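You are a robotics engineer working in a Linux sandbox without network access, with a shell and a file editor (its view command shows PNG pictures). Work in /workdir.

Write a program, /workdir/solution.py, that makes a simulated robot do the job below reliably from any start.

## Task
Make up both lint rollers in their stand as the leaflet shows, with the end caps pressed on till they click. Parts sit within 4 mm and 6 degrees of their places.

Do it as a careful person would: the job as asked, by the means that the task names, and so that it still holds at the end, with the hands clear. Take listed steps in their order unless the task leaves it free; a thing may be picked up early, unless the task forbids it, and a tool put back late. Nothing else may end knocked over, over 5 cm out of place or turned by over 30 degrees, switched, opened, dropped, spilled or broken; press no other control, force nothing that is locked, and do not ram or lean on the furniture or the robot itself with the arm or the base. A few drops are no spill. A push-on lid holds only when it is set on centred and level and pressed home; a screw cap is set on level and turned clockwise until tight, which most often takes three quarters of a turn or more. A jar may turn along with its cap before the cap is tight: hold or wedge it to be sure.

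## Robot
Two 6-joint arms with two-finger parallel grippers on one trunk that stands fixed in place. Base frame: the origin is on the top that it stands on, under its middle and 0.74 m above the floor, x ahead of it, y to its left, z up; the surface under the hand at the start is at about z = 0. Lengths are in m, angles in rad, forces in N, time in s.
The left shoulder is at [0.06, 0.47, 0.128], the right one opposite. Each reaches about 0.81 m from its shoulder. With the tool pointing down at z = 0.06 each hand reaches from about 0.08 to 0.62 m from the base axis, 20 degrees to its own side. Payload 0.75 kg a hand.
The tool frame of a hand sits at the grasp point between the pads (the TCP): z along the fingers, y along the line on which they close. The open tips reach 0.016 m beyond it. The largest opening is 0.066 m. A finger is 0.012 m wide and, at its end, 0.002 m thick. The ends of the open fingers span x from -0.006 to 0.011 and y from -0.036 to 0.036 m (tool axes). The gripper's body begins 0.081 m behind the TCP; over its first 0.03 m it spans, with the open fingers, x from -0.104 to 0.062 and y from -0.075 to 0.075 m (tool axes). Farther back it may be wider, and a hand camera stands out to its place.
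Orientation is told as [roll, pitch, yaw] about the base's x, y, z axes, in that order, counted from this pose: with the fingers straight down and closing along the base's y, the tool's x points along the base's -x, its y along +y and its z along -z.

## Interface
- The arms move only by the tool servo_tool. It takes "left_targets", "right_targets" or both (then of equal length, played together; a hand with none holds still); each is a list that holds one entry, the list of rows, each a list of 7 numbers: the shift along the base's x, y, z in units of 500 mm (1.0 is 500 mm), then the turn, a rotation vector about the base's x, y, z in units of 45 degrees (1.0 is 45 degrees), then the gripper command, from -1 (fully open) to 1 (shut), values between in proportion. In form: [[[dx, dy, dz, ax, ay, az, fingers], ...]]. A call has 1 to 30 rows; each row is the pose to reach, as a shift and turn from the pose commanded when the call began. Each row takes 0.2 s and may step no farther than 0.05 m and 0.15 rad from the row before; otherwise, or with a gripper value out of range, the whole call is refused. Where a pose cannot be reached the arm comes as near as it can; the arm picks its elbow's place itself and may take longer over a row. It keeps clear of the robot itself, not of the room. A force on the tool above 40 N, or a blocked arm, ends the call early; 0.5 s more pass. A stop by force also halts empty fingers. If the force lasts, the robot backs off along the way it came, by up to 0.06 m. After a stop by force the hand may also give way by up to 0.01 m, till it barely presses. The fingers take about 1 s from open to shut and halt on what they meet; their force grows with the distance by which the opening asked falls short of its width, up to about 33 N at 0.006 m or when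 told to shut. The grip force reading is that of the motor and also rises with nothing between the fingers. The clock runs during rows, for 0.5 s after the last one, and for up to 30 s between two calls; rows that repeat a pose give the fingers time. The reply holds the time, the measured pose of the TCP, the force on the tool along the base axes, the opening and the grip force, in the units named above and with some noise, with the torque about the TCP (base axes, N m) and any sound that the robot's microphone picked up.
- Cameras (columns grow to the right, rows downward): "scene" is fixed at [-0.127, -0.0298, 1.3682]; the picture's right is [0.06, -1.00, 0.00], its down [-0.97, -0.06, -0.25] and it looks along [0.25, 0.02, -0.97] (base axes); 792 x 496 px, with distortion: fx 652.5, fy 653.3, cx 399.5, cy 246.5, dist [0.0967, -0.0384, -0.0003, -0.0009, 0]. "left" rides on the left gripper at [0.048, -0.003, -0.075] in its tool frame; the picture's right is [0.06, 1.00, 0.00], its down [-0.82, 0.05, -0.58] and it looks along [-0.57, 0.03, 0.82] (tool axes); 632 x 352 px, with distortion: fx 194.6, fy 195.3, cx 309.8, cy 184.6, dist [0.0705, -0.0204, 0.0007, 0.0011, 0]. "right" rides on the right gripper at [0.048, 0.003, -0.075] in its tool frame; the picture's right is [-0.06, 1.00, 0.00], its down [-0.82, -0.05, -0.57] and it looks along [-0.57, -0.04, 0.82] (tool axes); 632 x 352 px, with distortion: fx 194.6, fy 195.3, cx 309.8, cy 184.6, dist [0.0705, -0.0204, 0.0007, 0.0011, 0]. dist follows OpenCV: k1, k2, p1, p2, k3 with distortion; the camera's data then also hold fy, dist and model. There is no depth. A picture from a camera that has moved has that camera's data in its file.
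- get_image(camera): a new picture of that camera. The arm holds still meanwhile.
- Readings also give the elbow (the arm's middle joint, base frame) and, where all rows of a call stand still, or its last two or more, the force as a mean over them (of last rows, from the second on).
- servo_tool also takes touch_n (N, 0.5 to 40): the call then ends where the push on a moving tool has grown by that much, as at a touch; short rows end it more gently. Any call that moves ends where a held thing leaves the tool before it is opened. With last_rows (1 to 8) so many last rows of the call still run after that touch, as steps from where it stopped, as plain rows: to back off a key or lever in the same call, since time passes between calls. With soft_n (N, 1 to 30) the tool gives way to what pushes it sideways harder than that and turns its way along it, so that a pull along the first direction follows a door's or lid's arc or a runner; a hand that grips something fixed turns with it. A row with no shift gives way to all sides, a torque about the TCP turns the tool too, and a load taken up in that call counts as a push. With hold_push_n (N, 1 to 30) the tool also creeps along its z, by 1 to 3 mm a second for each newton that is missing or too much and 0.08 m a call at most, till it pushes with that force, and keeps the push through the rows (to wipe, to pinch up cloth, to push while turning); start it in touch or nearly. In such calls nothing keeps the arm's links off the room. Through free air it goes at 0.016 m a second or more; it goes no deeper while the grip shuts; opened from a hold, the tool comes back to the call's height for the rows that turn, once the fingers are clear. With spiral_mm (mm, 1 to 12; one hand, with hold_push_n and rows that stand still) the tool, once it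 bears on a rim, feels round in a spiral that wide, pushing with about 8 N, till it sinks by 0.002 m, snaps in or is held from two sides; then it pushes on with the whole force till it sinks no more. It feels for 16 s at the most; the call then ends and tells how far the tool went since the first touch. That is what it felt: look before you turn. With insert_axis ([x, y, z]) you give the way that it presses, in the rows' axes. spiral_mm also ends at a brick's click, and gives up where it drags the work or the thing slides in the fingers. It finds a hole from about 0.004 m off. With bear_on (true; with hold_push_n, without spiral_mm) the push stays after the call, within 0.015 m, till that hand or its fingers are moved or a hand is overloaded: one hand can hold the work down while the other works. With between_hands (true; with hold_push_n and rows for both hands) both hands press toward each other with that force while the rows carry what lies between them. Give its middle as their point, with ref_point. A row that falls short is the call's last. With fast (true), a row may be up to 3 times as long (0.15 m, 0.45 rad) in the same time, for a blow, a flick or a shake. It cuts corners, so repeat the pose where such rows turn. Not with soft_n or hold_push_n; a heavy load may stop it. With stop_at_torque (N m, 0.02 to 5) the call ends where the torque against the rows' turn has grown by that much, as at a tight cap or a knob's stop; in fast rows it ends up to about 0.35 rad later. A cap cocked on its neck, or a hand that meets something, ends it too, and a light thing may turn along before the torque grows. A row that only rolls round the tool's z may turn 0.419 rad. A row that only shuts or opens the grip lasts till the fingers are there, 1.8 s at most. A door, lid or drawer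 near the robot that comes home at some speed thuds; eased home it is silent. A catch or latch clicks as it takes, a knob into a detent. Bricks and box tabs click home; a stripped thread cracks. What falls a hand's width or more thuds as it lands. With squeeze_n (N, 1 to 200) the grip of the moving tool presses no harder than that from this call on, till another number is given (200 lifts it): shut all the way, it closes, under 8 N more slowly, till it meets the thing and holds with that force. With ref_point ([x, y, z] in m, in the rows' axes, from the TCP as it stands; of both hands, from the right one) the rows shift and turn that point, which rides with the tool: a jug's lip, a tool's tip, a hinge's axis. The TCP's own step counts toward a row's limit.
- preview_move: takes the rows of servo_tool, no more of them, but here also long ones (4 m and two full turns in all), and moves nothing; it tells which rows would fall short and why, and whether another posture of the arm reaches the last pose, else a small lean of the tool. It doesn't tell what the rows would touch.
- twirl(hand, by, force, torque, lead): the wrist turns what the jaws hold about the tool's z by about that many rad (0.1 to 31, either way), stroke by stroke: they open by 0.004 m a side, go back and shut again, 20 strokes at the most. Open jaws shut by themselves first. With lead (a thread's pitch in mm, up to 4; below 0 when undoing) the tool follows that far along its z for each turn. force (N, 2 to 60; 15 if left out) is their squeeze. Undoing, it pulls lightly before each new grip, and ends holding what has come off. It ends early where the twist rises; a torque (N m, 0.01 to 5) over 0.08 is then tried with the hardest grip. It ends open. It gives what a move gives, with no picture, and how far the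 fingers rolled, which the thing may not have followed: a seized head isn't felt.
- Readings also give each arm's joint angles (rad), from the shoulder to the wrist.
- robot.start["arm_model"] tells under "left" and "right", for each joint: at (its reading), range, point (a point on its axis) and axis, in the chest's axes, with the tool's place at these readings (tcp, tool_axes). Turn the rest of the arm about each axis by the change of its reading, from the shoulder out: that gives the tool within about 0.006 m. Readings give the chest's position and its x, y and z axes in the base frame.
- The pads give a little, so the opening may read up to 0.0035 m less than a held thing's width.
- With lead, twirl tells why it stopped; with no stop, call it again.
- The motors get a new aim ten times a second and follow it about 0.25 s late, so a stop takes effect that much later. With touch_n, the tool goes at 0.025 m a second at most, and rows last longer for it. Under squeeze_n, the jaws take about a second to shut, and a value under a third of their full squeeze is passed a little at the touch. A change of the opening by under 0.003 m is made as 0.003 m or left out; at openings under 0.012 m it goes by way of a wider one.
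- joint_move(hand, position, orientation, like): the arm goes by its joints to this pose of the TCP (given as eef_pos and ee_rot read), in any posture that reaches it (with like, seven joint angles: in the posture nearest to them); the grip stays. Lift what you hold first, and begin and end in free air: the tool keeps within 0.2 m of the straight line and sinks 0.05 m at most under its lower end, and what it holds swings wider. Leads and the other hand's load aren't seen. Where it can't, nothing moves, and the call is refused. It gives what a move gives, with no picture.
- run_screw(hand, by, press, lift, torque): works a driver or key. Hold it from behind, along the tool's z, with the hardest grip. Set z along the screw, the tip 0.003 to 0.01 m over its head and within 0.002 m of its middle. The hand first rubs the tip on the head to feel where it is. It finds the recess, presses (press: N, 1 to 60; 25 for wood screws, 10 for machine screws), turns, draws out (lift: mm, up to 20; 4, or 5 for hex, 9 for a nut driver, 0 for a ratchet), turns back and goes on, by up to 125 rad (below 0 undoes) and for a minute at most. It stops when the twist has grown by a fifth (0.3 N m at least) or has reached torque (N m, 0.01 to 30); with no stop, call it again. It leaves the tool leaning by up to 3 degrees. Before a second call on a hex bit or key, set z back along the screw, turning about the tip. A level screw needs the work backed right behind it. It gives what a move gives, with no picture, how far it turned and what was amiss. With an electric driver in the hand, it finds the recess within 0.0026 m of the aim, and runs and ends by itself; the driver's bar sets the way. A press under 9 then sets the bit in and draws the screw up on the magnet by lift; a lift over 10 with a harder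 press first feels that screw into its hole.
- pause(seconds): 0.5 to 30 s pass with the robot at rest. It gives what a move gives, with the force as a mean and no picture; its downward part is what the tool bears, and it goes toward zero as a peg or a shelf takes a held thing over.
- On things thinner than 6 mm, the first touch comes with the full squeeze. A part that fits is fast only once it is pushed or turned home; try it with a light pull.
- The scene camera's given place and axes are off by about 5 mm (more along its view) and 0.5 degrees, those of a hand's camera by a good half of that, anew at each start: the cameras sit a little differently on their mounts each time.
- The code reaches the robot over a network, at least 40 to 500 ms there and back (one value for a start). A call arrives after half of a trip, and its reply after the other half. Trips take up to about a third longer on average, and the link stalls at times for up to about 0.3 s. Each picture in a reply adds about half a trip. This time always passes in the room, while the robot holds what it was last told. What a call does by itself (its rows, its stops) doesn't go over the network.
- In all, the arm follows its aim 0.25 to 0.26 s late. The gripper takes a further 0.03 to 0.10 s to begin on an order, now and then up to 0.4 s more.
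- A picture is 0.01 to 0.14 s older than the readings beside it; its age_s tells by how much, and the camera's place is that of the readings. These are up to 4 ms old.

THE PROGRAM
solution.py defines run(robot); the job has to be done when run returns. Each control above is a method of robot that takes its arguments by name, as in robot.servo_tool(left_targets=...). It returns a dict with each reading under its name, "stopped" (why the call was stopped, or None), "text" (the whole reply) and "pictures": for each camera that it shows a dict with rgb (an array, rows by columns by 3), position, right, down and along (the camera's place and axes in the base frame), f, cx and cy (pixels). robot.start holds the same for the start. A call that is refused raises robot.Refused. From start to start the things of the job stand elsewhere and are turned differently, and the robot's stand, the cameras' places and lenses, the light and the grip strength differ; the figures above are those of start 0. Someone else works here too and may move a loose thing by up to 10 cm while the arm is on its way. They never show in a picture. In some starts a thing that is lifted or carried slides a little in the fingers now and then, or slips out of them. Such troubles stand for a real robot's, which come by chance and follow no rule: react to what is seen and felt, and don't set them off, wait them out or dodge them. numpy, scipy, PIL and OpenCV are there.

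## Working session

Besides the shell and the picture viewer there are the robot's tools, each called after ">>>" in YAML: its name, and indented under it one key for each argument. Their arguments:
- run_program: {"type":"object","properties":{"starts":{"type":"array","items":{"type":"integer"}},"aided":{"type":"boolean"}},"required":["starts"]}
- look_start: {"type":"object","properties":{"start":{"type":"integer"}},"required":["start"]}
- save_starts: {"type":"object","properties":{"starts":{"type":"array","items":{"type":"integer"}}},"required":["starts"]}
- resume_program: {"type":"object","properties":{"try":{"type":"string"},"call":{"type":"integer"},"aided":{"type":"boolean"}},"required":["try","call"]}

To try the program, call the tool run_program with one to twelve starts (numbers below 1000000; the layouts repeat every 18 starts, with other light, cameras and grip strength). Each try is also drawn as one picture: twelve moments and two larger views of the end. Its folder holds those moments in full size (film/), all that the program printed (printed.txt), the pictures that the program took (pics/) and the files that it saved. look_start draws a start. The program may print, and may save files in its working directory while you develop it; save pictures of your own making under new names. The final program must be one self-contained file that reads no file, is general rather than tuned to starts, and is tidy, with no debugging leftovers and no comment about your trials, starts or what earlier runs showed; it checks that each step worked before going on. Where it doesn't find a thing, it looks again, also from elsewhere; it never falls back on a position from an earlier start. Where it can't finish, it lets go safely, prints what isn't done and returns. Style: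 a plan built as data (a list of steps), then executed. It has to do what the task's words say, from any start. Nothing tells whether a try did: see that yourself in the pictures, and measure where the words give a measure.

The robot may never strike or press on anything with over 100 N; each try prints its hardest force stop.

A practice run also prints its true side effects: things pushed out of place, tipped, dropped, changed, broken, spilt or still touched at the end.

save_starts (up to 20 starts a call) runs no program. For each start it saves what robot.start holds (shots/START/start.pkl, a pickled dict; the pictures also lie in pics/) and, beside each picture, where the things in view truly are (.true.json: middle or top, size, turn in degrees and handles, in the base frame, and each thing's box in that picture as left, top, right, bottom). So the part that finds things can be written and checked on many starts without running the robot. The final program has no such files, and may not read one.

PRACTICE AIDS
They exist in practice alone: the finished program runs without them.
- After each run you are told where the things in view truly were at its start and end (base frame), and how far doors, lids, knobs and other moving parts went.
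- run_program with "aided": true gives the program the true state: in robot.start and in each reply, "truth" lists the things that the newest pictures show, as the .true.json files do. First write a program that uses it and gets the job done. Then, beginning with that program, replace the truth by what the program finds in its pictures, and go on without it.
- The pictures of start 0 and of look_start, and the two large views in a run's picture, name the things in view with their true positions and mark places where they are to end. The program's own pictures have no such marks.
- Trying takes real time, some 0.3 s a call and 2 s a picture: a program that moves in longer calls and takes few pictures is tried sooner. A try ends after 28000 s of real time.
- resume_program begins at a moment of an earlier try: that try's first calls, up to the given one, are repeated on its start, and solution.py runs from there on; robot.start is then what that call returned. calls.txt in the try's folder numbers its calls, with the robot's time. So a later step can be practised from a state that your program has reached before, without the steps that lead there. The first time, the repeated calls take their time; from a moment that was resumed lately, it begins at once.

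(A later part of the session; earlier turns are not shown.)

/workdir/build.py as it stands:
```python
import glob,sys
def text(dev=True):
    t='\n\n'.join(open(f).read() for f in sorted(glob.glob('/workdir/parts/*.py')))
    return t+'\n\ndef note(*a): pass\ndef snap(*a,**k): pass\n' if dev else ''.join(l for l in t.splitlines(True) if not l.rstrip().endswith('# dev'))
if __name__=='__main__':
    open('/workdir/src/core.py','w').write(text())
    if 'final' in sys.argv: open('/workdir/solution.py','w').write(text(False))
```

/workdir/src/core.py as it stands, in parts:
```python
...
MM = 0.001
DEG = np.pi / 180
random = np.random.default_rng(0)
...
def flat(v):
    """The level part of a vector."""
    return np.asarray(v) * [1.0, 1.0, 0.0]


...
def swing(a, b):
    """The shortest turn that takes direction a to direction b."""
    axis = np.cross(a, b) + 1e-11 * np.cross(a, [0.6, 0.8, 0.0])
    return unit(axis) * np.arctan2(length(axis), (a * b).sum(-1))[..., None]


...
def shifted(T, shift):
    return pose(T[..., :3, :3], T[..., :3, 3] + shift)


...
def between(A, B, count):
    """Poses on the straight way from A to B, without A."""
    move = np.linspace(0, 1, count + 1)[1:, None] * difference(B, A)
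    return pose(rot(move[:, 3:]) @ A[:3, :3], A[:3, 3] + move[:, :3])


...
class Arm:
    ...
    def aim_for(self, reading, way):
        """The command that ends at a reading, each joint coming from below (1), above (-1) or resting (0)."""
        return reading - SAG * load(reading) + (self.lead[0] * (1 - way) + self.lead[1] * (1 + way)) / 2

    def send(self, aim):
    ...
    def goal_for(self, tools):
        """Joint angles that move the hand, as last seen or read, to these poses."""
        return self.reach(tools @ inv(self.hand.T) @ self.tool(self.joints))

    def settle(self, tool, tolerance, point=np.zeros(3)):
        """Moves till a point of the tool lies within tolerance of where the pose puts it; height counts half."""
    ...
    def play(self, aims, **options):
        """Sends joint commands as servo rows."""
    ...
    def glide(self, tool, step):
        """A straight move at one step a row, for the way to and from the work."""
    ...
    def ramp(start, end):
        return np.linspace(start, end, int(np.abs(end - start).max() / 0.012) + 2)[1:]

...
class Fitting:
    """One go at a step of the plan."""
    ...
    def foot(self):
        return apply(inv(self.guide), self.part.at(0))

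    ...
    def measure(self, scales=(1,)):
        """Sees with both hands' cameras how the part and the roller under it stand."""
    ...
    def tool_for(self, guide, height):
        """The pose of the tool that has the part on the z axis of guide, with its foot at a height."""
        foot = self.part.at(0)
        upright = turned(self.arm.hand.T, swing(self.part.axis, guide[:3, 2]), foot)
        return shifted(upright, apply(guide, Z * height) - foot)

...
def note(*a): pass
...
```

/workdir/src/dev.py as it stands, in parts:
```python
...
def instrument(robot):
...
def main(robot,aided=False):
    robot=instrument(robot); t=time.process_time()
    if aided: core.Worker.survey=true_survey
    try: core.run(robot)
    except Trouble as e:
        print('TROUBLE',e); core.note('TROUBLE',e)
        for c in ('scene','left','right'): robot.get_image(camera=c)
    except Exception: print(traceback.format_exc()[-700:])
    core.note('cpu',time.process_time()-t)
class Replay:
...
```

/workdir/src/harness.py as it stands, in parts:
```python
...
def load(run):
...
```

```bash
cd /workdir && sed -i 's/core.Worker.survey/core.Bench.survey/' src/dev.py && python3 build.py && cat solution.py && cat src/harness.py src/viz.py src/shapefit.py truth.py snaps.py && ls runs
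```

```text
import sys; sys.path.insert(0,'/workdir/src')
import dev
def run(robot): dev.main(robot,True)
import pickle, numpy as np, cv2
class Rec:
    """records calls + replies; pictures are kept as png bytes"""
    def __init__(s,robot):
        s.r=robot; s.Refused=robot.Refused; s.start=robot.start; s.f=open('log.pkl','wb'); s.n=0; s.put('start',{},robot.start)
    def put(s,name,kw,r):
        r=dict(r); r['pictures']={c:{**p,'rgb':cv2.imencode('.png',p['rgb'])[1]} for c,p in r.get('pictures',{}).items()}
        pickle.dump((name,kw,r),s.f); s.f.flush()
    def note(s,**kw): s.put('note',kw,{})
    def __getattr__(s,name):
        def call(**kw):
            r=getattr(s.r,name)(**kw); s.n+=1; s.put(name,kw,r); return r
        return call
def load(run):
    out=[]
    with open(f'/workdir/runs/{run}/log.pkl','rb') as f:
        while True:
            try: e=pickle.load(f)
            except EOFError: return out
            for p in e[2]['pictures'].values(): p['rgb']=cv2.imdecode(p['rgb'],1)
            out.append(e)
import numpy as np, cv2
def sheet(ims,name,cols=3,scale=1.0,labels=None,gamma=1.0):
    ims=[cv2.resize(np.ascontiguousarray(i),None,fx=scale,fy=scale,interpolation=cv2.INTER_AREA if scale<1 else cv2.INTER_CUBIC) for i in ims]
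    h=max(i.shape[0] for i in ims); w=max(i.shape[1] for i in ims); rows=-(-len(ims)//cols)
    W=np.zeros((h*rows,w*cols,3),np.uint8)
    for k,i in enumerate(ims):
        if i.ndim==2: i=np.dstack([i]*3)
        i=(255*(i/255)**gamma).astype(np.uint8)
        cv2.putText(i,str(labels[k] if labels else k),(3,14),0,0.5,(255,255,0),1)
        W[k//cols*h:k//cols*h+i.shape[0],k%cols*w:k%cols*w+i.shape[1]]=i
    cv2.imwrite(f'/workdir/pics/{name}.png',W[...,::-1])
def overlay(view,things,others=(),s=2,crop=None,C=None):
    if C is None: import core as C
    im=cv2.resize(np.clip(view.rgb,0,255).astype(np.uint8),None,fx=s,fy=s,interpolation=cv2.INTER_CUBIC)
    for t in things:
        o=C.Outline(view,t,[*things,*others])
        if not len(o.local): continue
        off,good=o.match(1.5)
        for u,d,g in zip(o.pixels,off,good):
            q=g*np.exp(-(d/1.2)**2)
            cv2.circle(im,tuple(np.rint(((u+.5)*s-.5)*16).astype(int)),14,(0,255,0) if q>.4 else (255,200,0) if q>.15 else (255,0,0),-1,cv2.LINE_AA,4)
    if crop is not None:
        c=(view.project(crop[0])*s).astype(int); r=crop[1]*s
        im=cv2.copyMakeBorder(im,r,r,r,r,cv2.BORDER_CONSTANT); c=np.clip(c,0,view.size*s); im=im[c[1]:c[1]+2*r,c[0]:c[0]+2*r]
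    return im
from core import *
def true_thing(x):
    names={'pink roller handle':'pink handle','white roller handle':'white handle','short sticky roll':'short roll','long sticky roll':'long roll','blue spool':'spool','clear roller cover':'cover','pink end cap':'pink cap','white end cap':'white cap','roller stand':'stand','red felt board':'board'}
    if x['name'] not in names: return None
    n=names[x['name']]; c=np.array(x['centre'])
    if n=='board': return Thing(n,pose(rot(Z*(x['yaw']+90)*DEG),flat(c)),shape=Board())
    if n=='stand': return Thing(n,pose(rot(Z*(x['yaw']+90)*DEG),c-Z*.023),shape=Stand())
    ax=Z if x['tilt']<45 else rot(Z*(x['yaw']+90)*DEG)@X
    return Thing(n,axis_pose(c-ax*PARTS[n].height/2,ax))
def rls(A,b,w):
    x=np.zeros(A.shape[1])
    for s in (2,1,.7,.5,.5):
        ww=w/(1+((b-A@x)/s)**2)**2; H=A.T*ww@A+np.eye(len(x))/(.003**2); x=np.linalg.solve(H,A.T*ww@b)
    return x*1000,np.sqrt(np.diag(np.linalg.inv(H)))*1000
def report(name,pairs):
    R=[]
    for v,t,others in pairs:
        o=Outline(v,t,others)
        if len(o.local): R.append(np.column_stack([o.local,o.pull@t.world[:3,:3],*o.match(2.0)]))
    if not R: return
    R=np.vstack(R); P,G,d,w=R[:,:3],R[:,3:6],R[:,6],R[:,7]; sh=pairs[0][1].shape; print(name)
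    if name in('board','stand'):
        hx,hy=sh.half-.0055 if name=='board' else sh.half
        for k,h in ((0,hx),(1,hy)):
            for s in (1,-1):
                m=np.isclose(P[:,k],s*h)&np.isclose(P[:,2],sh.height); print('  side',k,s,*rls(np.c_[G[m,k]*s,G[m,2]],d[m],w[m]))
        if name=='stand':
            for n,(y,r) in sh.holes.items():
                m=length(P[:,:2]-[0,y])<.015; rad=unit(flat(P[m]-[0,y,0])); print('  ',n,*rls(np.c_[G[m,:2],(G[m]*rad).sum(1)],d[m],w[m]))
        return
    r=length(P[:,:2]); gr=(G*unit(flat(P))).sum(1); used=np.zeros(len(P),bool)
    for z0,r0 in [sh.outline[k] for k in sh.rims]+[(z,a*MM) for a,_ in sh.rings for z in (0,sh.height)]:
        m=np.isclose(P[:,2],z0)&np.isclose(r,r0); used|=m
        if m.sum()>5: print('  rim z=%.1f r=%.1f'%(z0*1000,r0*1000),'dz,dr',*rls(np.c_[G[m,2],gr[m]],d[m],w[m]),m.sum())
    for a,b in sh.bands:
        out=[]
        zs=np.linspace(a[0],b[0],max(2,int((b[0]-a[0])/.012)+2))
        for z0,z1 in zip(zs,zs[1:]):
            m=~used&(P[:,2]>z0)&(P[:,2]<z1)
            if m.sum()>3: out.append('%.0f:%.2f'%(P[m,2].mean()*1000,r[m].mean()*1000+rls(gr[m,None],d[m],w[m])[0][0]))
        print('  flank',*out)
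import json,pickle,glob
def truth(i):
    out={}
    for c in ('scene','left','right'):
        t=json.load(open(f'/workdir/shots/{i}/pics/000_{c}.true.json'))
        for x in t['things']:
            out.setdefault(x['name'],x)
    return out
def start(i): return pickle.load(open(f'/workdir/shots/{i}/start.pkl','rb'))
import sys,glob,cv2; sys.path.insert(0,'src')
from viz import *
run=glob.glob(f'runs/{sys.argv[1]}')[0]; fs=[f for n in sys.argv[2:] for f in sorted(glob.glob(f'{run}/snaps/{int(n):03d}_*'))]
ims=[cv2.imread(f)[...,::-1] for f in fs]
sheet(ims,'a',1 if len(ims)==1 else 2 if max(i.shape[1] for i in ims)>700 else 3,1 if len(ims)==1 else .75,labels=['']*len(ims),gamma=.8)
002_start6
003_start0
004_start0
004_start18
005_start6
005_start8
006_start0
007_start0
007_start6
008_start0
009_start0
009_start14
009_start4
009_start7
009_start8
009_start9
```

>>> run_program:
  starts: [0]
  aided: true

```text
start 0: the program ran to its end; ended at 135 s after 136 calls; force stops 0; side effects: lr board is still touched; lr small handle is still touched; picture: runs/010_start0/film.png
truly, at the start (base frame, m): pink roller handle middle [0.262, -0.231, 0.03], turned -90.0 degrees; short sticky roll middle [0.17, -0.04, 0.04], turned 31.0 degrees; white roller handle middle [0.267, 0.169, 0.037], turned -90.0 degrees; blue spool middle [0.397, 0.306, 0.059], turned -71.0 degrees; long sticky roll middle [0.158, 0.263, 0.058], turned -158.0 degrees; clear roller cover middle [0.279, -0.32, 0.073], turned -107.0 degrees; pink end cap middle [0.166, 0.027, 0.016], turned -60.0 degrees; white end cap middle [0.215, 0.106, 0.016], turned -172.0 degrees; roller stand middle [0.265, -0.032, 0.031], turned -90.0 degrees; red felt board middle [0.265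, -0.032, 0.019], turned -90.0 degrees; lint roller leaflet middle [0.522, -0.034, 0.133], turned -89.0 degrees
truly, at the end (base frame, m): pink roller handle middle [0.265, -0.078, 0.099], turned -43.0 degrees; short sticky roll middle [0.17, -0.039, 0.04], turned 31.0 degrees; white roller handle middle [0.267, 0.169, 0.037], turned -90.0 degrees; blue spool middle [0.397, 0.307, 0.059], turned -71.0 degrees; long sticky roll middle [0.158, 0.264, 0.058], turned -158.0 degrees; clear roller cover middle [0.279, -0.319, 0.073], turned -107.0 degrees; pink end cap middle [0.166, 0.028, 0.016], turned -60.0 degrees; white end cap middle [0.215, 0.107, 0.016], turned -172.0 degrees; roller stand middle [0.265, -0.031, 0.031], turned -90.0 degrees; red felt board middle [0.265, -0.031, 0.019], turned -90.0 degrees; lint roller leaflet middle [0.522, -0.034, 0.133], turned -89.0 degrees
TROUBLE the pink handle does not slide home
```

```bash
cd /workdir && grep -v " look " runs/010_start0/out.txt | cut -c1-260; ls runs/010_start0/snaps
```

```text
39 plan pink handle right 2.44 slope 5.0 h 59.61 [ 1.   0.2  2.  -0.1  1.2  1. ] [ 1.4  0.2  2.5  0.7 -1.1 -0.3]
40     servo right 38.8 F [0.0, 1.3, -6.4] open 0.041 0.0  
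43 sight pink handle [-0.2 -0.8  0.7] [ 1. -0. -0.] 0.74 190
43       vs truth pink handle [-0.2 -0.8  0.7] true tilt 90 [0.01, 0.05]
44     servo right 44.9 F [2.5, 2.7, -2.2] open 0.041 0.1  
45 sight pink handle [-0.1  0.7  0.1] [ 1. -0. -0.] 0.7 234
45       vs truth pink handle [-0.3 -0.1  0.8] true tilt 90 [0.01, 0.05]
48 at grip [-0.4 -1.1 -1.  -2.7  4.2 -2.8]
49     servo right 48.9 F [-0.8, -1.0, -0.3] open 0.0175 33.5  
50     servo right 52.4 F [2.0, 1.8, -1.3] open 0.0175 33.0  
59 measure pink handle foot [ 1.9 -3.  55.6] tilt [-0. -1.] change [-0.4 -1.   1.8 -0.2 -6.3  1.5] [[0.77, 122.0], [0.73, 157.0]] handle
59       vs truth pink handle [-0.4 -0.   1. ] true tilt 1 [0.07, 0.226]
59       vs truth stand [ 0.1 -0.   0. ] true tilt 0 [0.008, 0.054]
63 measure pink handle foot [-0.   1.3 42.7] tilt [ 0.5 -0. ] change [-0.5  0.1 -0.3 -0.   0.6  0.3] [[0.8, 128.0], [0.74, 163.0]] handle
63       vs truth pink handle [ 0.1  0.6  1.2] true tilt 0 [0.057, 0.212]
63       vs truth stand [ 0.1 -0.   0. ] true tilt 0 [0.008, 0.054]
72 measure pink handle foot [ 0.8 -0.2 41.2] tilt [ 0.1 -0.1] change [ 0.  -0.1  0.1  0.1 -0.5 -0.5] [[0.81, 127.0], [0.75, 163.0]] handle
72       vs truth pink handle [-0.2  0.6  0.7] true tilt 0 [0.056, 0.211]
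72       vs truth stand [ 0.1 -0.   0. ] true tilt 0 [0.008, 0.054]
73     servo right 74.5 F [0.9, 0.7, 2.4] open 0.0175 33.2  
75 measure pink handle foot [-0.1  0.3 37.5] tilt [-1.   1.2] change [ 0.2 -0.4 -2.3  0.4 44.1 -6.3] [[0.79, 130.0], [0.71, 159.0]] handle
75       vs truth pink handle [-0.4 -0.4  1. ] true tilt 2 [0.052, 0.208]
75       vs truth stand [ 0.1 -0.1  0. ] true tilt 0 [0.008, 0.054]
75 CAUGHT
76     servo right 77.5 F [0.0, -0.8, 0.3] open 0.0175 32.6  
81 measure pink handle foot [-0.3 -0.5 41.1] tilt [ 0.1  0.1] change [-0.1  0.  -0.3  0.  -1.2 -0.7] [[0.79, 126.0], [0.75, 159.0]] handle
81       vs truth pink handle [-0.1 -0.7  1.6] true tilt 0 [0.056, 0.211]
81       vs truth stand [-0.1 -0.   0. ] true tilt 0 [0.008, 0.054]
82     servo right 83.7 F [-0.6, 1.4, -0.1] open 0.0175 33.1  
84 measure pink handle foot [  0.6   1.   37.8] tilt [-0.7  0.7] change [ 0.1 -0.2 -1.8  0.2 34.5 -4.8] [[0.78, 126.0], [0.76, 155.0]] handle
84       vs truth pink handle [-0.3 -0.2  1.3] true tilt 1 [0.052, 0.208]
84       vs truth stand [ 0.  -0.1 -0. ] true tilt 0 [0.008, 0.054]
84 CAUGHT
85     servo right 86.6 F [0.3, -3.0, -2.5] open 0.0175 32.9  
94 measure pink handle foot [ 1.6 -0.  42. ] tilt [ 0.2  0.1] change [ 0.  -0.1 -0.1  0.   2.1  0.1] [[0.75, 134.0], [0.76, 156.0]] handle
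94       vs truth pink handle [-0.1 -0.4  1.5] true tilt 0 [0.057, 0.212]
94       vs truth stand [ 0.  -0.1 -0. ] true tilt 0 [0.008, 0.054]
95     servo right 96.2 F [0.5, -7.2, 6.5] open 0.0175 32.7  
97 measure pink handle foot [  0.5   0.5  37.5] tilt [-1.   0.9] change [-0.1 -0.3 -2.5 -0.1 42.6 -6.7] [[0.79, 127.0], [0.77, 158.0]] handle
97       vs truth pink handle [-0.1 -0.3  1. ] true tilt 1 [0.052, 0.208]
97       vs truth stand [ 0.1 -0.1 -0. ] true tilt 0 [0.008, 0.054]
97 CAUGHT
98     servo right 99.0 F [-0.1, -3.0, -2.4] open 0.0175 32.5  
105 measure pink handle foot [-1.6  0.3 41.8] tilt [ 0.1 -0.1] change [-0.  -0.  -0.2 -0.   1.8 -0.4] [[0.76, 133.0], [0.74, 159.0]] handle
105       vs truth pink handle [-0.5  0.1  1.3] true tilt 0 [0.057, 0.212]
105       vs truth stand [ 0.1 -0.1 -0. ] true tilt 0 [0.008, 0.054]
106     servo right 107.2 F [-1.1, 2.3, -4.2] open 0.0175 32.7  
108 measure pink handle foot [-0.9  0.  31.7] tilt [-0.4  0.3] change [ 0.1 -0.1 -0.6  0.  13.6 -0.8] [[0.8, 125.0], [0.76, 133.0]] handle
108       vs truth pink handle [-0.1 -0.4  1.2] true tilt 1 [0.046, 0.202]
108       vs truth stand [ 0.2 -0.1 -0. ] true tilt 0 [0.008, 0.054]
109     servo right 111.8 F [-0.6, -4.6, 6.9] open 0.0175 32.5  
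109 slide [ 0.9  0.1  3.2] 0.0017
110     servo right 113.8 F [-3.4, -4.1, 0.7] open 0.0175 32.9  
110 slide [ 1.1  0.4  2.9] -0.002
112 measure pink handle foot [ 1.3 -0.5  2.9] tilt [ 0.1 -0.2] change [ 0.1 -0.7 -1.  -0.3 14.2 -6.2] [[0.81, 131.0], [0.66, 46.0]] handle
112       vs truth pink handle [-0.2 -0.7  0.4] true tilt 0 [0.018, 0.173]
112       vs truth stand [-0.2 -0.2 -0. ] true tilt 0 [0.008, 0.054]
113     servo right 116.7 F [-3.6, -9.9, 0.4] open 0.0175 32.5  
113 slide [ 1.8 -0.8  3.2] -0.002
115 measure pink handle foot [ 1.9 -1.4  3.3] tilt [ 0.2 -0.8] change [-0.2 -0.9 -0.4 -0.4  6.5 -8. ] [[0.83, 131.0], [0.6, 46.0]] handle
115       vs truth pink handle [ 0.5 -0.8  0.8] true tilt 1 [0.019, 0.174]
115       vs truth stand [-0.3 -0.2 -0. ] true tilt 0 [0.008, 0.054]
116     servo right 119.4 F [-1.2, -6.8, 4.3] open 0.0176 32.7  
116 slide [ 2.6 -1.4  3.6] -0.002
118 measure pink handle foot [ 2.  -1.8  3.5] tilt [ 0.3 -0.6] change [ 0.2 -0.1 -0.8  0.1  6.   0.6] [[0.8, 131.0], [0.61, 45.0]] handle
118       vs truth pink handle [-0.1 -1.4 -0. ] true tilt 1 [0.019, 0.174]
118       vs truth stand [-0.1 -0.2 -0. ] true tilt 0 [0.008, 0.054]
119     servo right 122.1 F [-5.7, -11.8, 6.7] open 0.0175 32.9  
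119 slide [ 2.2 -2.1  3.5] -0.002
121 measure pink handle foot [ 1.9 -2.3  3.7] tilt [ 0.3 -0.3] change [-0.  -0.1 -0.5 -0.1  6.5 -1.2] [[0.81, 127.0], [0.61, 45.0]] handle
121       vs truth pink handle [ 0.3 -1.8  0.2] true tilt 1 [0.019, 0.175]
121       vs truth stand [-0.  -0.2 -0. ] true tilt 0 [0.008, 0.054]
122     servo right 125.0 F [-6.8, -12.7, 3.2] open 0.0175 33.6  
122 slide [ 2.3 -1.8  4. ] -0.002
124 measure pink handle foot [ 1.8 -2.3  4.3] tilt [ 0.6 -0.1] change [-0.2  0.2 -0.4  0.3  9.6  3.9] [[0.79, 125.0], [0.54, 44.0]] handle
124       vs truth pink handle [ 0.5 -1.4  0.8] true tilt 1 [0.019, 0.175]
124       vs truth stand [-0.  -1.2 -0. ] true tilt 0 [0.008, 0.054]
125     servo right 127.9 F [0.3, -8.6, 5.5] open 0.0175 33.1  
125 slide [ 2.1 -2.1  4.2] -0.002
127 measure pink handle foot [ 1.7 -2.5  4.4] tilt [ 0.6 -0.1] change [-0.1  0.  -0.3  0.1  3.8  1.4] [[0.79, 125.0], [0.53, 46.0]] handle
127       vs truth pink handle [ 0.5 -1.3  0.9] true tilt 1 [0.019, 0.175]
127       vs truth stand [ 0. -1. -0.] true tilt 0 [0.008, 0.054]
128     servo right 131.0 F [-5.3, -13.4, 9.0] open 0.0175 33.2  
128 slide [ 2.2 -2.8  4.5] -0.002
130 measure pink handle foot [ 2.  -3.1  4.6] tilt [-0.  -0.4] change [ 0.2 -0.1 -0.2  0.   6.8 -0.2] [[0.79, 127.0], [0.53, 47.0]] handle
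130       vs truth pink handle [ 0.2 -2.   0.1] true tilt 0 [0.02, 0.175]
130       vs truth stand [-0.1 -0.9 -0. ] true tilt 0 [0.008, 0.054]
131     servo right 133.9 F [-2.0, -14.4, 15.1] open 0.0175 33.6  
131 slide [ 2.7 -3.3  5.3] -0.002
133 measure pink handle foot [ 1.9 -3.6  5.9] tilt [-0.3 -1.3] change [-0.5  0.2 -0.6 -0.1  4.5 -1.5] [[0.8, 132.0], [0.51, 53.0]] handle
133       vs truth pink handle [ 0.1 -2.1  0.3] true tilt 1 [0.021, 0.177]
133       vs truth stand [ 0.2 -0.9 -0. ] true tilt 0 [0.008, 0.054]
133 TROUBLE the pink handle does not slide home
136 cpu 9.07
043_sight_pink_handle.jpg
045_sight_pink_handle.jpg
059_measure_pink_handle.jpg
063_measure_pink_handle.jpg
072_measure_pink_handle.jpg
075_measure_pink_handle.jpg
081_measure_pink_handle.jpg
084_measure_pink_handle.jpg
094_measure_pink_handle.jpg
097_measure_pink_handle.jpg
105_measure_pink_handle.jpg
108_measure_pink_handle.jpg
112_measure_pink_handle.jpg
115_measure_pink_handle.jpg
118_measure_pink_handle.jpg
121_measure_pink_handle.jpg
124_measure_pink_handle.jpg
127_measure_pink_handle.jpg
130_measure_pink_handle.jpg
133_measure_pink_handle.jpg
```

View /workdir/runs/010_start0/film.png

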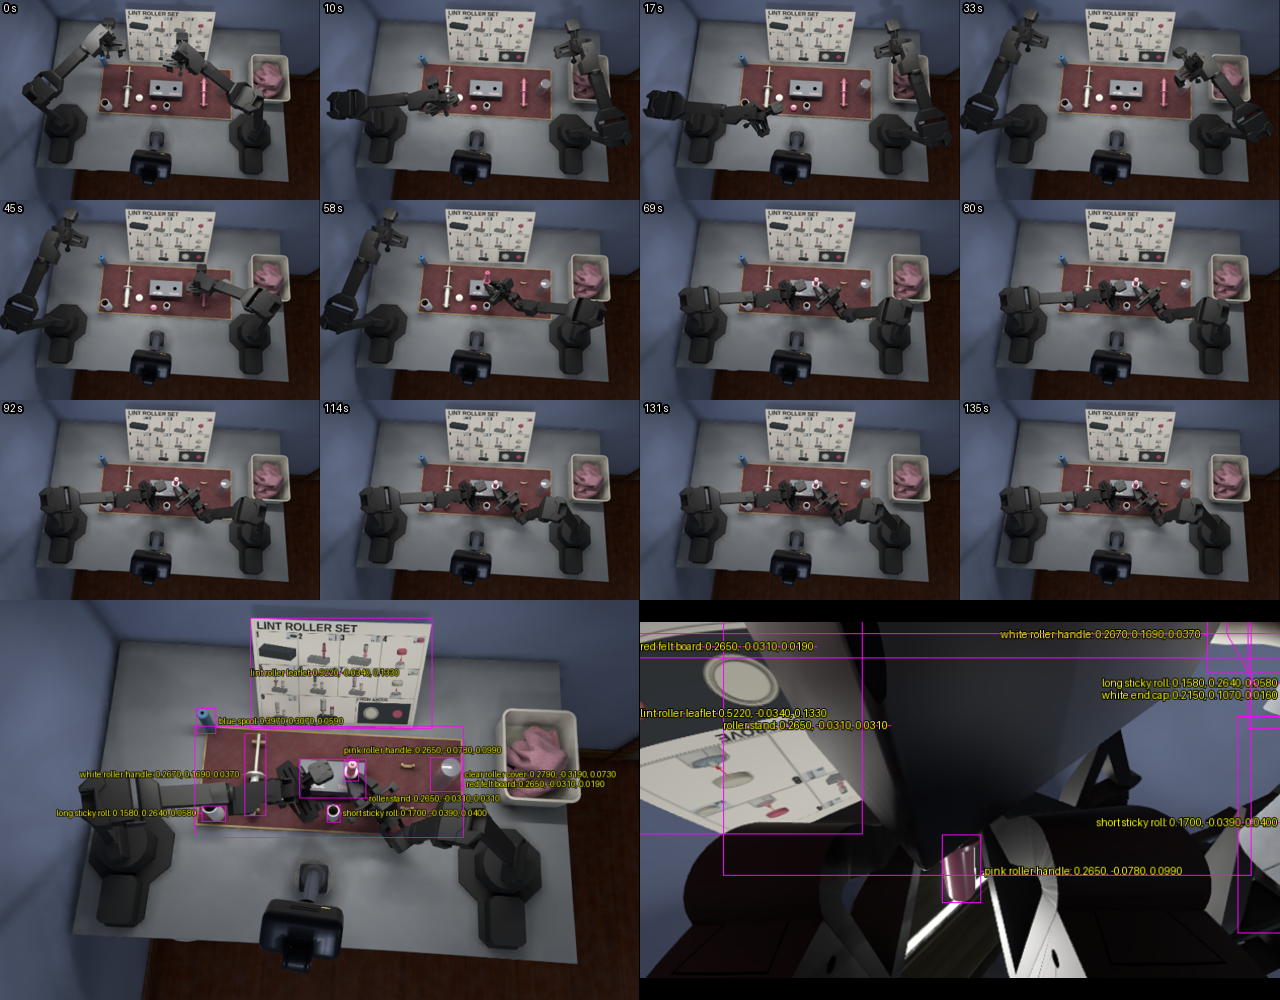

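```bash
cd /workdir && grep -v " look " runs/008_start0/out.txt | grep -v "vs truth stand" | cut -c1-200 | head -50; python3 snaps.py 010_start0 75 108 112 133; ls runs/010_start0/film runs/010_start0/pics | tail -30
```

```text
8 plan pink handle right 2.37 slope 25.0 h 61.96 [ 0.8  0.3  1.9  0.2  1.4  0.8] [ 1.1 -0.1  2.4  0.2 -0.4 -0.2]
9     servo right 7.1 F [11.6, 1.8, 6.1] open 0.041 0.0  
12 sight pink handle [-2.2 -0.8  0. ] [ 1. -0. -0.] 0.69 204
12       vs truth pink handle [-2.2 -0.8  0. ] true tilt 90 [0.01, 0.05]
13     servo right 13.7 F [1.3, 1.5, -1.3] open 0.041 0.0  
14 sight pink handle [-0.2  0.4  0.3] [ 1. -0.  0.] 0.72 263
14       vs truth pink handle [-2.4 -0.4  0.3] true tilt 90 [0.01, 0.05]
16 at grip [-0.8 -1.7 -0.  -4.2  1.3  0.8]
17     servo right 17.0 F [0.2, 0.9, -0.2] open 0.0176 33.0  
18     servo right 20.4 F [1.6, 1.7, -2.6] open 0.0176 32.7  
24     servo left 27.7 F [4.1, -1.8, 0.2] open 0.0659 0.0  
28 measure pink handle foot [ 2.  -1.5 57.4] tilt [ 0.3 -0.4  0. ] change [ -1.5  -1.8   2.6   1.8 -10.9  -3.8] [[0.62, 172.0], [0.67, 127.0]] handle []
28       vs truth pink handle [-0.6  0.1 -0.1] true tilt 0 [0.071, 0.227]
35 measure pink handle foot [  0.3   0.3  46. ] tilt [ 0.2  0.   0. ] change [ 0.7 -0.1 -0.9  0.2  3.7 -0.5] [[0.62, 170.0], [0.74, 137.0]] handle []
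35       vs truth pink handle [-0.7  0.1 -0.5] true tilt 0 [0.061, 0.216]
39 measure pink handle foot [  0.7   0.5  43.5] tilt [ 0.4 -0.3  0. ] change [ 0.1 -0.  -0.3 -0.   0.7  0.1] [[0.62, 170.0], [0.75, 136.0]] handle []
39       vs truth pink handle [-0.7  0.  -1. ] true tilt 0 [0.058, 0.214]
46 measure pink handle foot [ 1.  -0.5 42.5] tilt [-0.4 -0.3  0. ] change [ 0.2 -0.  -0.1  0.1  0.9 -0.1] [[0.63, 169.0], [0.74, 136.0]] handle []
46       vs truth pink handle [-0.4  0.  -1. ] true tilt 0 [0.057, 0.212]
53 measure pink handle foot [ 0.7 -0.2 42.6] tilt [-0.1 -0.2  0. ] change [-0.  -0.   0.   0.1 -0.2 -0.2] [[0.63, 170.0], [0.74, 136.0]] handle []
53       vs truth pink handle [-0.5 -0.  -0.9] true tilt 0 [0.057, 0.212]
54     servo right 50.4 F [-4.5, -4.8, 0.9] open 0.0176 33.2  
56 measure pink handle foot [  0.5   0.5  37.7] tilt [-0.8  0.5  0. ] change [ 0.7  0.  -1.6  0.  35.2  0. ] [[0.68, 157.0], [0.75, 130.0]] handle []
56       vs truth pink handle [-0.8  0.6 -0.8] true tilt 1 [0.052, 0.208]
57     servo right 54.7 F [-4.0, -5.0, -0.9] open 0.0176 32.8  
59 measure pink handle foot [-1.1 -1.4  1. ] tilt [-2.1  1.6  0. ] change [ 1.9  0.  -2.9 -1.3 57.   3.6] [[0.68, 107.0], [0.67, 104.0]] handle []
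59       vs truth pink handle [ 0.   0.4 -1.5] true tilt 3 [0.015, 0.172]
60     servo right 56.6 F [-2.0, -1.4, 5.1] open 0.0407 0.0  
61     servo right 60.0 F [2.0, -0.1, -2.5] open 0.0407 0.1  
63 measure pink handle foot [-0.2 -1.5  0.8] tilt [-0.2 -0.3  0. ] change [  1.5  -0.   -0.7  32.4 -31.    0.2] [[0.56, 168.0], [0.7, 107.0]] handle []
63       vs truth pink handle [ 0.5 -0.2 -1.7] true tilt 0 [0.016, 0.171]
63 plan short roll right 1.28 slope 55.0 h 38.46 [ 1.4  0.2  2.1 -0.7  0.3  1. ] [ 1.1 -0.1  1.8 -0.1  0.8  0.1]
66     servo right 65.0 F [1.0, -1.4, -4.5] open 0.0538 0.1  
71 sight short roll [-0.3 -0.8  0.4] [-0. -0.  1.] 0.73 157
71       vs truth short roll [-0.3 -0.8  0.4] true tilt 0 [0.008, 0.072]
72     servo right 73.3 F [-1.3, -2.8, -1.1] open 0.0538 0.1  
73 sight short roll [-0.2  0.4  0.1] [-0. -0.  1.] 0.59 166
73       vs truth short roll [-0.5 -0.4  0.6] true tilt 0 [0.008, 0.072]
78 at grip [-0.5 -0.1  0.1 -5.  -4.6  7.1]
79     servo right 80.5 F [0.8, 1.5, 0.6] open 0.0301 10.0  
80     servo right 83.9 F [1.2, 1.8, -1.6] open 0.0301 9.8  
83     servo left 87.2 F [4.4, -1.8, 2.0] open 0.0659 0.0  
88 measure short roll foot [  0.9  -1.4 163.6] tilt [ 0.8 -0.1  0. ] change [ -1.2  -0.7  -0.1   7.5 -19.4  -5. ] [[0.56, 118.0], [0.73, 59.0], [0.65, 65.0], [0.72, 108.0]] handle [(array([-0.3, -1.5,
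88       vs truth short roll [-0.6  0.4  1.2] true tilt 1 [0.176, 0.241]
88       vs truth pink handle [ 0.4 -0.2 -1.9] true tilt 0 [0.016, 0.171]
95 measure short roll foot [   0.1    0.4  151.7] tilt [ 0. -0.  0.] change [-0.  -0.  -0.1  0.6 -2.1 -0.4] [[0.54, 118.0], [0.67, 57.0], [0.72, 60.0], [0.8, 94.0]] handle [(array([-0.5, -1.4,  0.6]),
95       vs truth short roll [ 0.1  0.3  1.3] true tilt 1 [0.164, 0.229]
95       vs truth pink handle [ 0.5 -0.2 -1.9] true tilt 0 [0.016, 0.171]
102 measure short roll foot [  1.8  -0.2 151. ] tilt [ 0.2 -0.2 -0. ] change [-0.2  0.   0.  -0.9 -1.8  0.6] [[0.54, 118.0], [0.65, 57.0], [0.69, 67.0], [0.8, 93.0]] handle [(array([-0.5, -1.3,  0.4])
102       vs truth short roll [ 0.   0.4  1.4] true tilt 1 [0.163, 0.228]
134_left.json
134_left.png
135_right.json
135_right.png
138_left.json
138_left.png
139_right.json
139_right.png
141_left.json
141_left.png
142_right.json
142_right.png
144_left.json
144_left.png
145_right.json
145_right.png
148_left.json
148_left.png
149_right.json
149_right.png
151_left.json
151_left.png
152_right.json
152_right.png
153_scene.json
153_scene.png
154_left.json
154_left.png
155_right.json
155_right.png
```

```bash
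cd /workdir && cat > t20.py <<'E'
import sys; sys.path.insert(0,'src')
import harness, numpy as np
for run in ('008_start0','010_start0'):
    L=harness.load(run); print(run); last=None
    for i,(n,k,r) in enumerate(L):
        t={e['name']:e for e in r.get('truth') or []}
        if 'roller stand' in t and 'red felt board' in t:
            x=(t['roller stand']['centre'],t['roller stand']['tilt'],t['red felt board']['centre'])
            if x!=last: print(i,x); last=x
print(L[131][2]['text'])
E
python3 t20.py; ls runs/010_start0/film
```

```text
008_start0
0 ([0.265, -0.032, 0.031], 0, [0.265, -0.032, 0.019])
220 ([0.253, 0.01, 0.031], 0, [0.265, -0.032, 0.019])
228 ([0.258, 0.011, 0.037], 10, [0.265, -0.032, 0.019])
229 ([0.253, 0.011, 0.031], 0, [0.265, -0.032, 0.019])
369 ([0.258, 0.005, 0.047], 12, [0.265, -0.032, 0.019])
370 ([0.257, 0.012, 0.031], 0, [0.265, -0.032, 0.019])
010_start0
0 ([0.265, -0.032, 0.031], 0, [0.265, -0.032, 0.019])
122 ([0.265, -0.031, 0.031], 0, [0.265, -0.032, 0.019])
128 ([0.265, -0.031, 0.031], 0, [0.265, -0.031, 0.019])
clock: 133.9
left_eef_pos: [0.2013, 0.0047, 0.0963]
left_ee_rot: [-0.01, -0.534, -1.047]
left_ft_force: [-0.8, 0.8, 0.4]
left_torque: [-0.03, 0.02, 0.02]
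left_opening: 0.0659
left_finger_force: 0.0
left_joint angles: [1.33, 0.215, 0.0, 1.843, -0.244, 0.579, 0.45]
left_elbow: [0.0888, 0.351, 0.408]
right_eef_pos: [0.2535, -0.0848, 0.0874]
right_ee_rot: [2.929, -1.419, -2.239]
right_ft_force: [-2.0, -14.4, 15.1]
right_torque: [-1.6, 0.96, 0.93]
right_opening: 0.0175
right_finger_force: 33.6
right_joint angles: [1.415, 0.55, 0.0, 2.405, 0.717, -1.58, -0.093]
right_elbow: [0.092, -0.2649, 0.353]
right joints allow a turn about the tool's z of: [2.967, -2.967]
chest position: [-0.0001, 0.0001, 0.128]
chest axes: [[1.0, 0.0, 0.0001], [0.0, 1.0, -0.0001], [-0.0001, 0.0001, 1.0]]
00_0s.png
01_10s.png
02_17s.png
03_33s.png
04_45s.png
05_58s.png
06_69s.png
07_80s.png
08_92s.png
09_114s.png
10_131s.png
11_135s.png
```

View /workdir/pics/a.png

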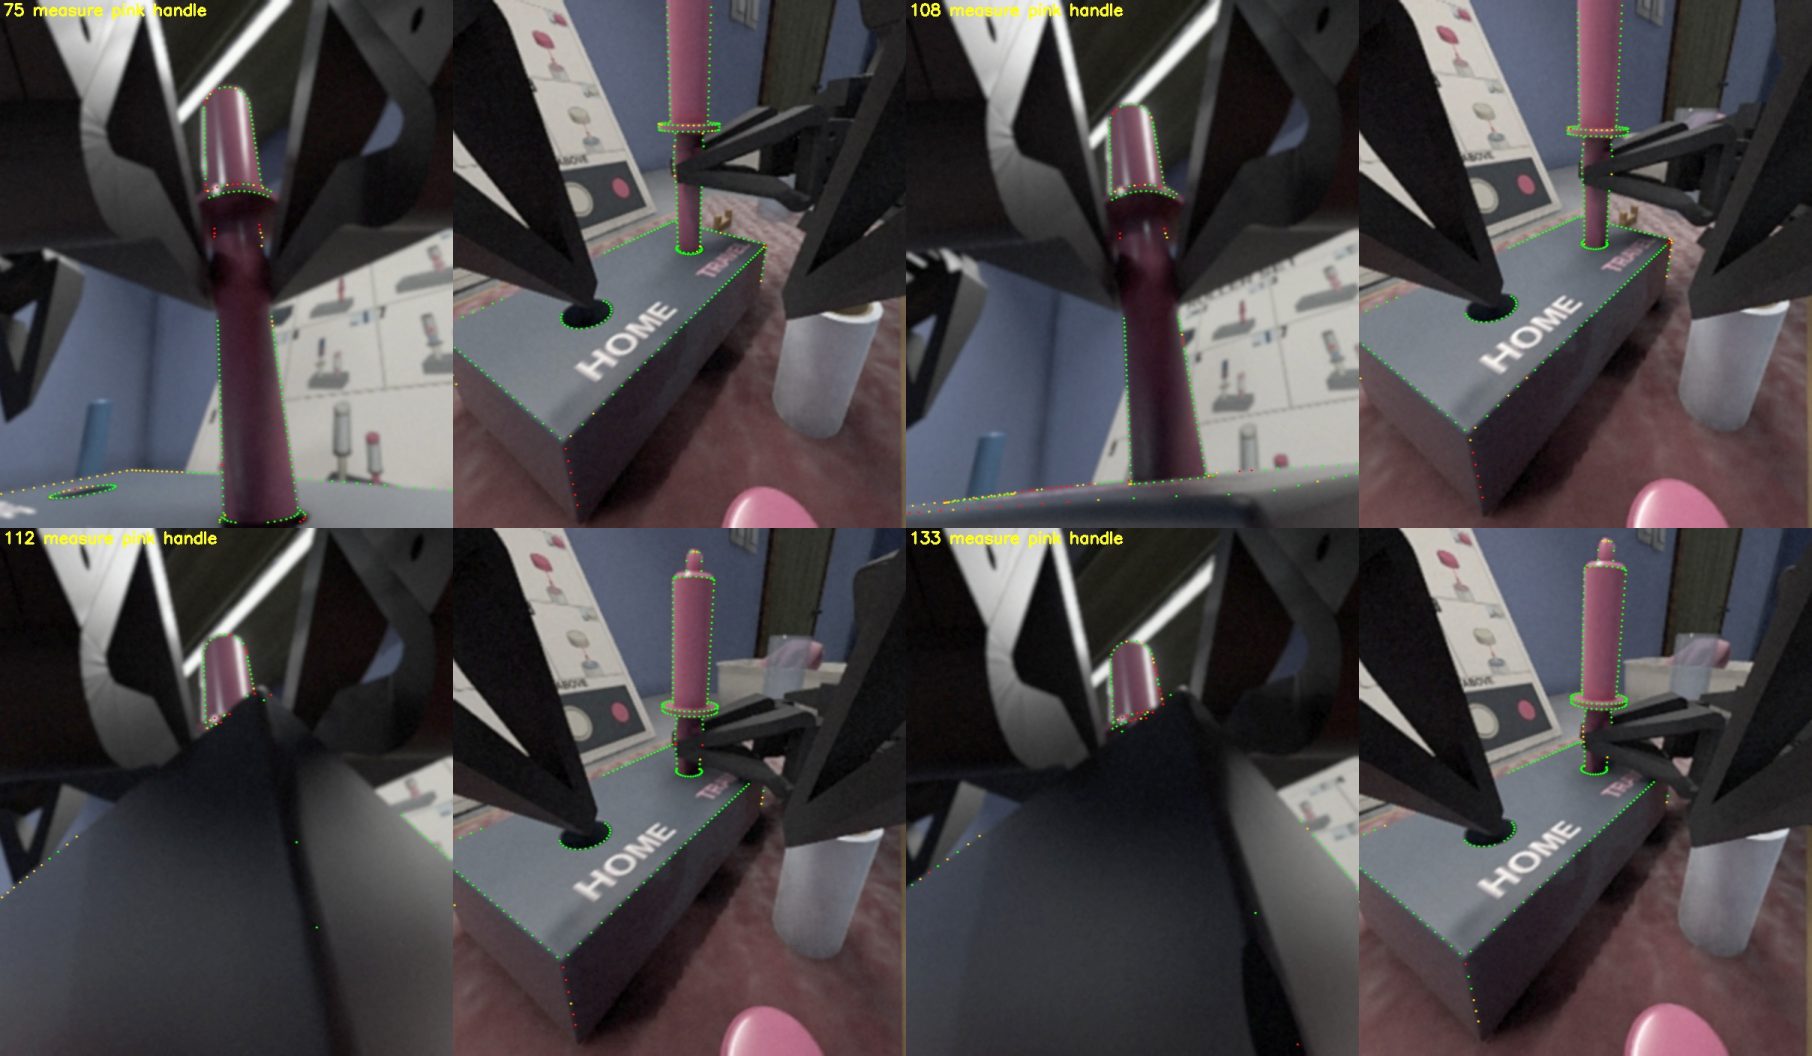

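```bash
cd /workdir && sed -n 68,78p runs/010_start0/calls.txt | cut -c1-150; ls runs/010_start0; cat >> src/dev.py <<'E'
import pickle
def save_state(obj,path):
    class P(pickle.Pickler):
        def persistent_id(s,o): return 'robot' if isinstance(o,(Rec,Replay)) else None
    with open(path,'wb') as f: P(f).dump(obj)
def load_state(path,robot):
    class U(pickle.Unpickler):
        def persistent_load(s,k): return robot
    return U(open(path,'rb')).load()
E
cat > t21.py <<'E'
import sys; sys.path.insert(0,'src')
import dev, core, os
os.makedirs('/tmp/rp',exist_ok=True); os.chdir('/tmp/rp')
cur=[]
old=core.Fitting.__init__
def init(s,*a): old(s,*a); cur.append(s)
core.Fitting.__init__=init
try: dev.main(dev.Replay('010_start0',73),True)
except SystemExit: pass
f=cur[-1]; print(f.foot*1e3); dev.save_state(f,'/workdir/state72.pkl')
E
python3 t21.py; tail -3 /tmp/rp/out.txt | cut -c1-200
```

```text
68 69.1 s joint_move
69 69.9 s joint_move
70 70.7 s joint_move
71 70.8 s get_image
72 71.0 s get_image
73 74.5 s servo_tool
74 74.6 s get_image
75 74.8 s get_image
76 77.5 s servo_tool
77 78.3 s joint_move
78 79.2 s joint_move
calls.txt
film
film.png
log.pkl
out.txt
pics
printed.txt
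snaps
solution.py
[ 0.8 -0.2 41.2]
72 measure pink handle foot [ 0.8 -0.2 41.2] tilt [ 0.1 -0.1] change [ 0.  -0.1  0.1  0.1 -0.5 -0.5] [[0.81, 127.0], [0.75, 163.0]] handle
72       vs truth pink handle [-0.2  0.6  0.7] true tilt 0 [0.056, 0.211]
72       vs truth stand [ 0.1 -0.   0. ] true tilt 0 [0.008, 0.054]
```

```bash
cd /workdir && cat > solution.py <<'E'
import sys; sys.path.insert(0,'/workdir/src')
import dev, core
from core import *
def run(robot):
    robot=dev.instrument(robot); f=dev.load_state('/workdir/state72.pkl',robot); arm=f.arm; mouth=f.step.mouth
    rng=np.random.default_rng(1)
    for k in range(16):
        aside=flat(rng.uniform(-1,1,3))*MM*(k>3)
        arm.settle(shifted(f.tool_for(f.guide, mouth + 3 * MM), aside), 0.7 * MM, f.part.T[:3, 3]); f.measure()
        core.note('TAP',k,'start',f.foot*1e3)
        tool=shifted(arm.hand.T,-Z*10*MM); count=5
        readings = np.array([arm.reading, *map(arm.reading_for, arm.goal_for(between(arm.hand.T, tool, count)))])
        ways = np.clip(np.diff(readings, axis=0) * count / 0.001, -1, 1)
        aims = [arm.aim_for(reading, way) for reading, way in zip(readings, [ways[0], *ways])]
        if k==0: core.note('TAP dq',(readings[-1]-readings[0])*1e3)
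        for i,a in enumerate(aims):
            if k%2: arm.send(a)
            else: arm.play([*arm.ramp(arm.aim,a)])
            core.note('TAP',k,i,f.foot*1e3,'err',(arm.reading-readings[i])*1e3)
        f.measure(); core.note('TAP',k,'end',f.foot*1e3,swing(Z,f.part.axis)/DEG)
        arm.glide(shifted(arm.hand.T, Z * (mouth + 4 * MM - f.foot[2])), 3 * MM)
E
```

```text
(no output)
```

>>> resume_program:
  try: "010_start0"
  call: 72
  aided: true

```text
start 0: the program ran to its end; ended at 261 s after 238 calls; force stops 0; side effects: lr small handle is still touched; picture: runs/011_start0/film.png
truly, at the start (base frame, m): pink roller handle middle [0.262, -0.231, 0.03], turned -90.0 degrees; short sticky roll middle [0.17, -0.04, 0.04], turned 31.0 degrees; white roller handle middle [0.267, 0.169, 0.037], turned -90.0 degrees; blue spool middle [0.397, 0.306, 0.059], turned -71.0 degrees; long sticky roll middle [0.158, 0.263, 0.058], turned -158.0 degrees; clear roller cover middle [0.279, -0.32, 0.073], turned -107.0 degrees; pink end cap middle [0.166, 0.027, 0.016], turned -60.0 degrees; white end cap middle [0.215, 0.106, 0.016], turned -172.0 degrees; roller stand middle [0.265, -0.032, 0.031], turned -90.0 degrees; red felt board middle [0.265, -0.032, 0.019], turned -90.0 degrees; lint roller leaflet middle [0.522, -0.034, 0.133], turned -89.0 degrees
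truly, at the end (base frame, m): pink roller handle middle [0.266, -0.076, 0.134], turned -39.0 degrees; short sticky roll middle [0.17, -0.04, 0.04], turned 31.0 degrees; white roller handle middle [0.267, 0.169, 0.037], turned -90.0 degrees; blue spool middle [0.397, 0.306, 0.059], turned -71.0 degrees; long sticky roll middle [0.158, 0.263, 0.058], turned -158.0 degrees; clear roller cover middle [0.279, -0.32, 0.073], turned -107.0 degrees; pink end cap middle [0.166, 0.027, 0.016], turned -60.0 degrees; roller stand middle [0.265, -0.032, 0.031], turned -90.0 degrees; red felt board middle [0.265, -0.032, 0.019], turned -90.0 degrees; lint roller leaflet middle [0.522, -0.034, 0.133], turned -89.0 degrees
```

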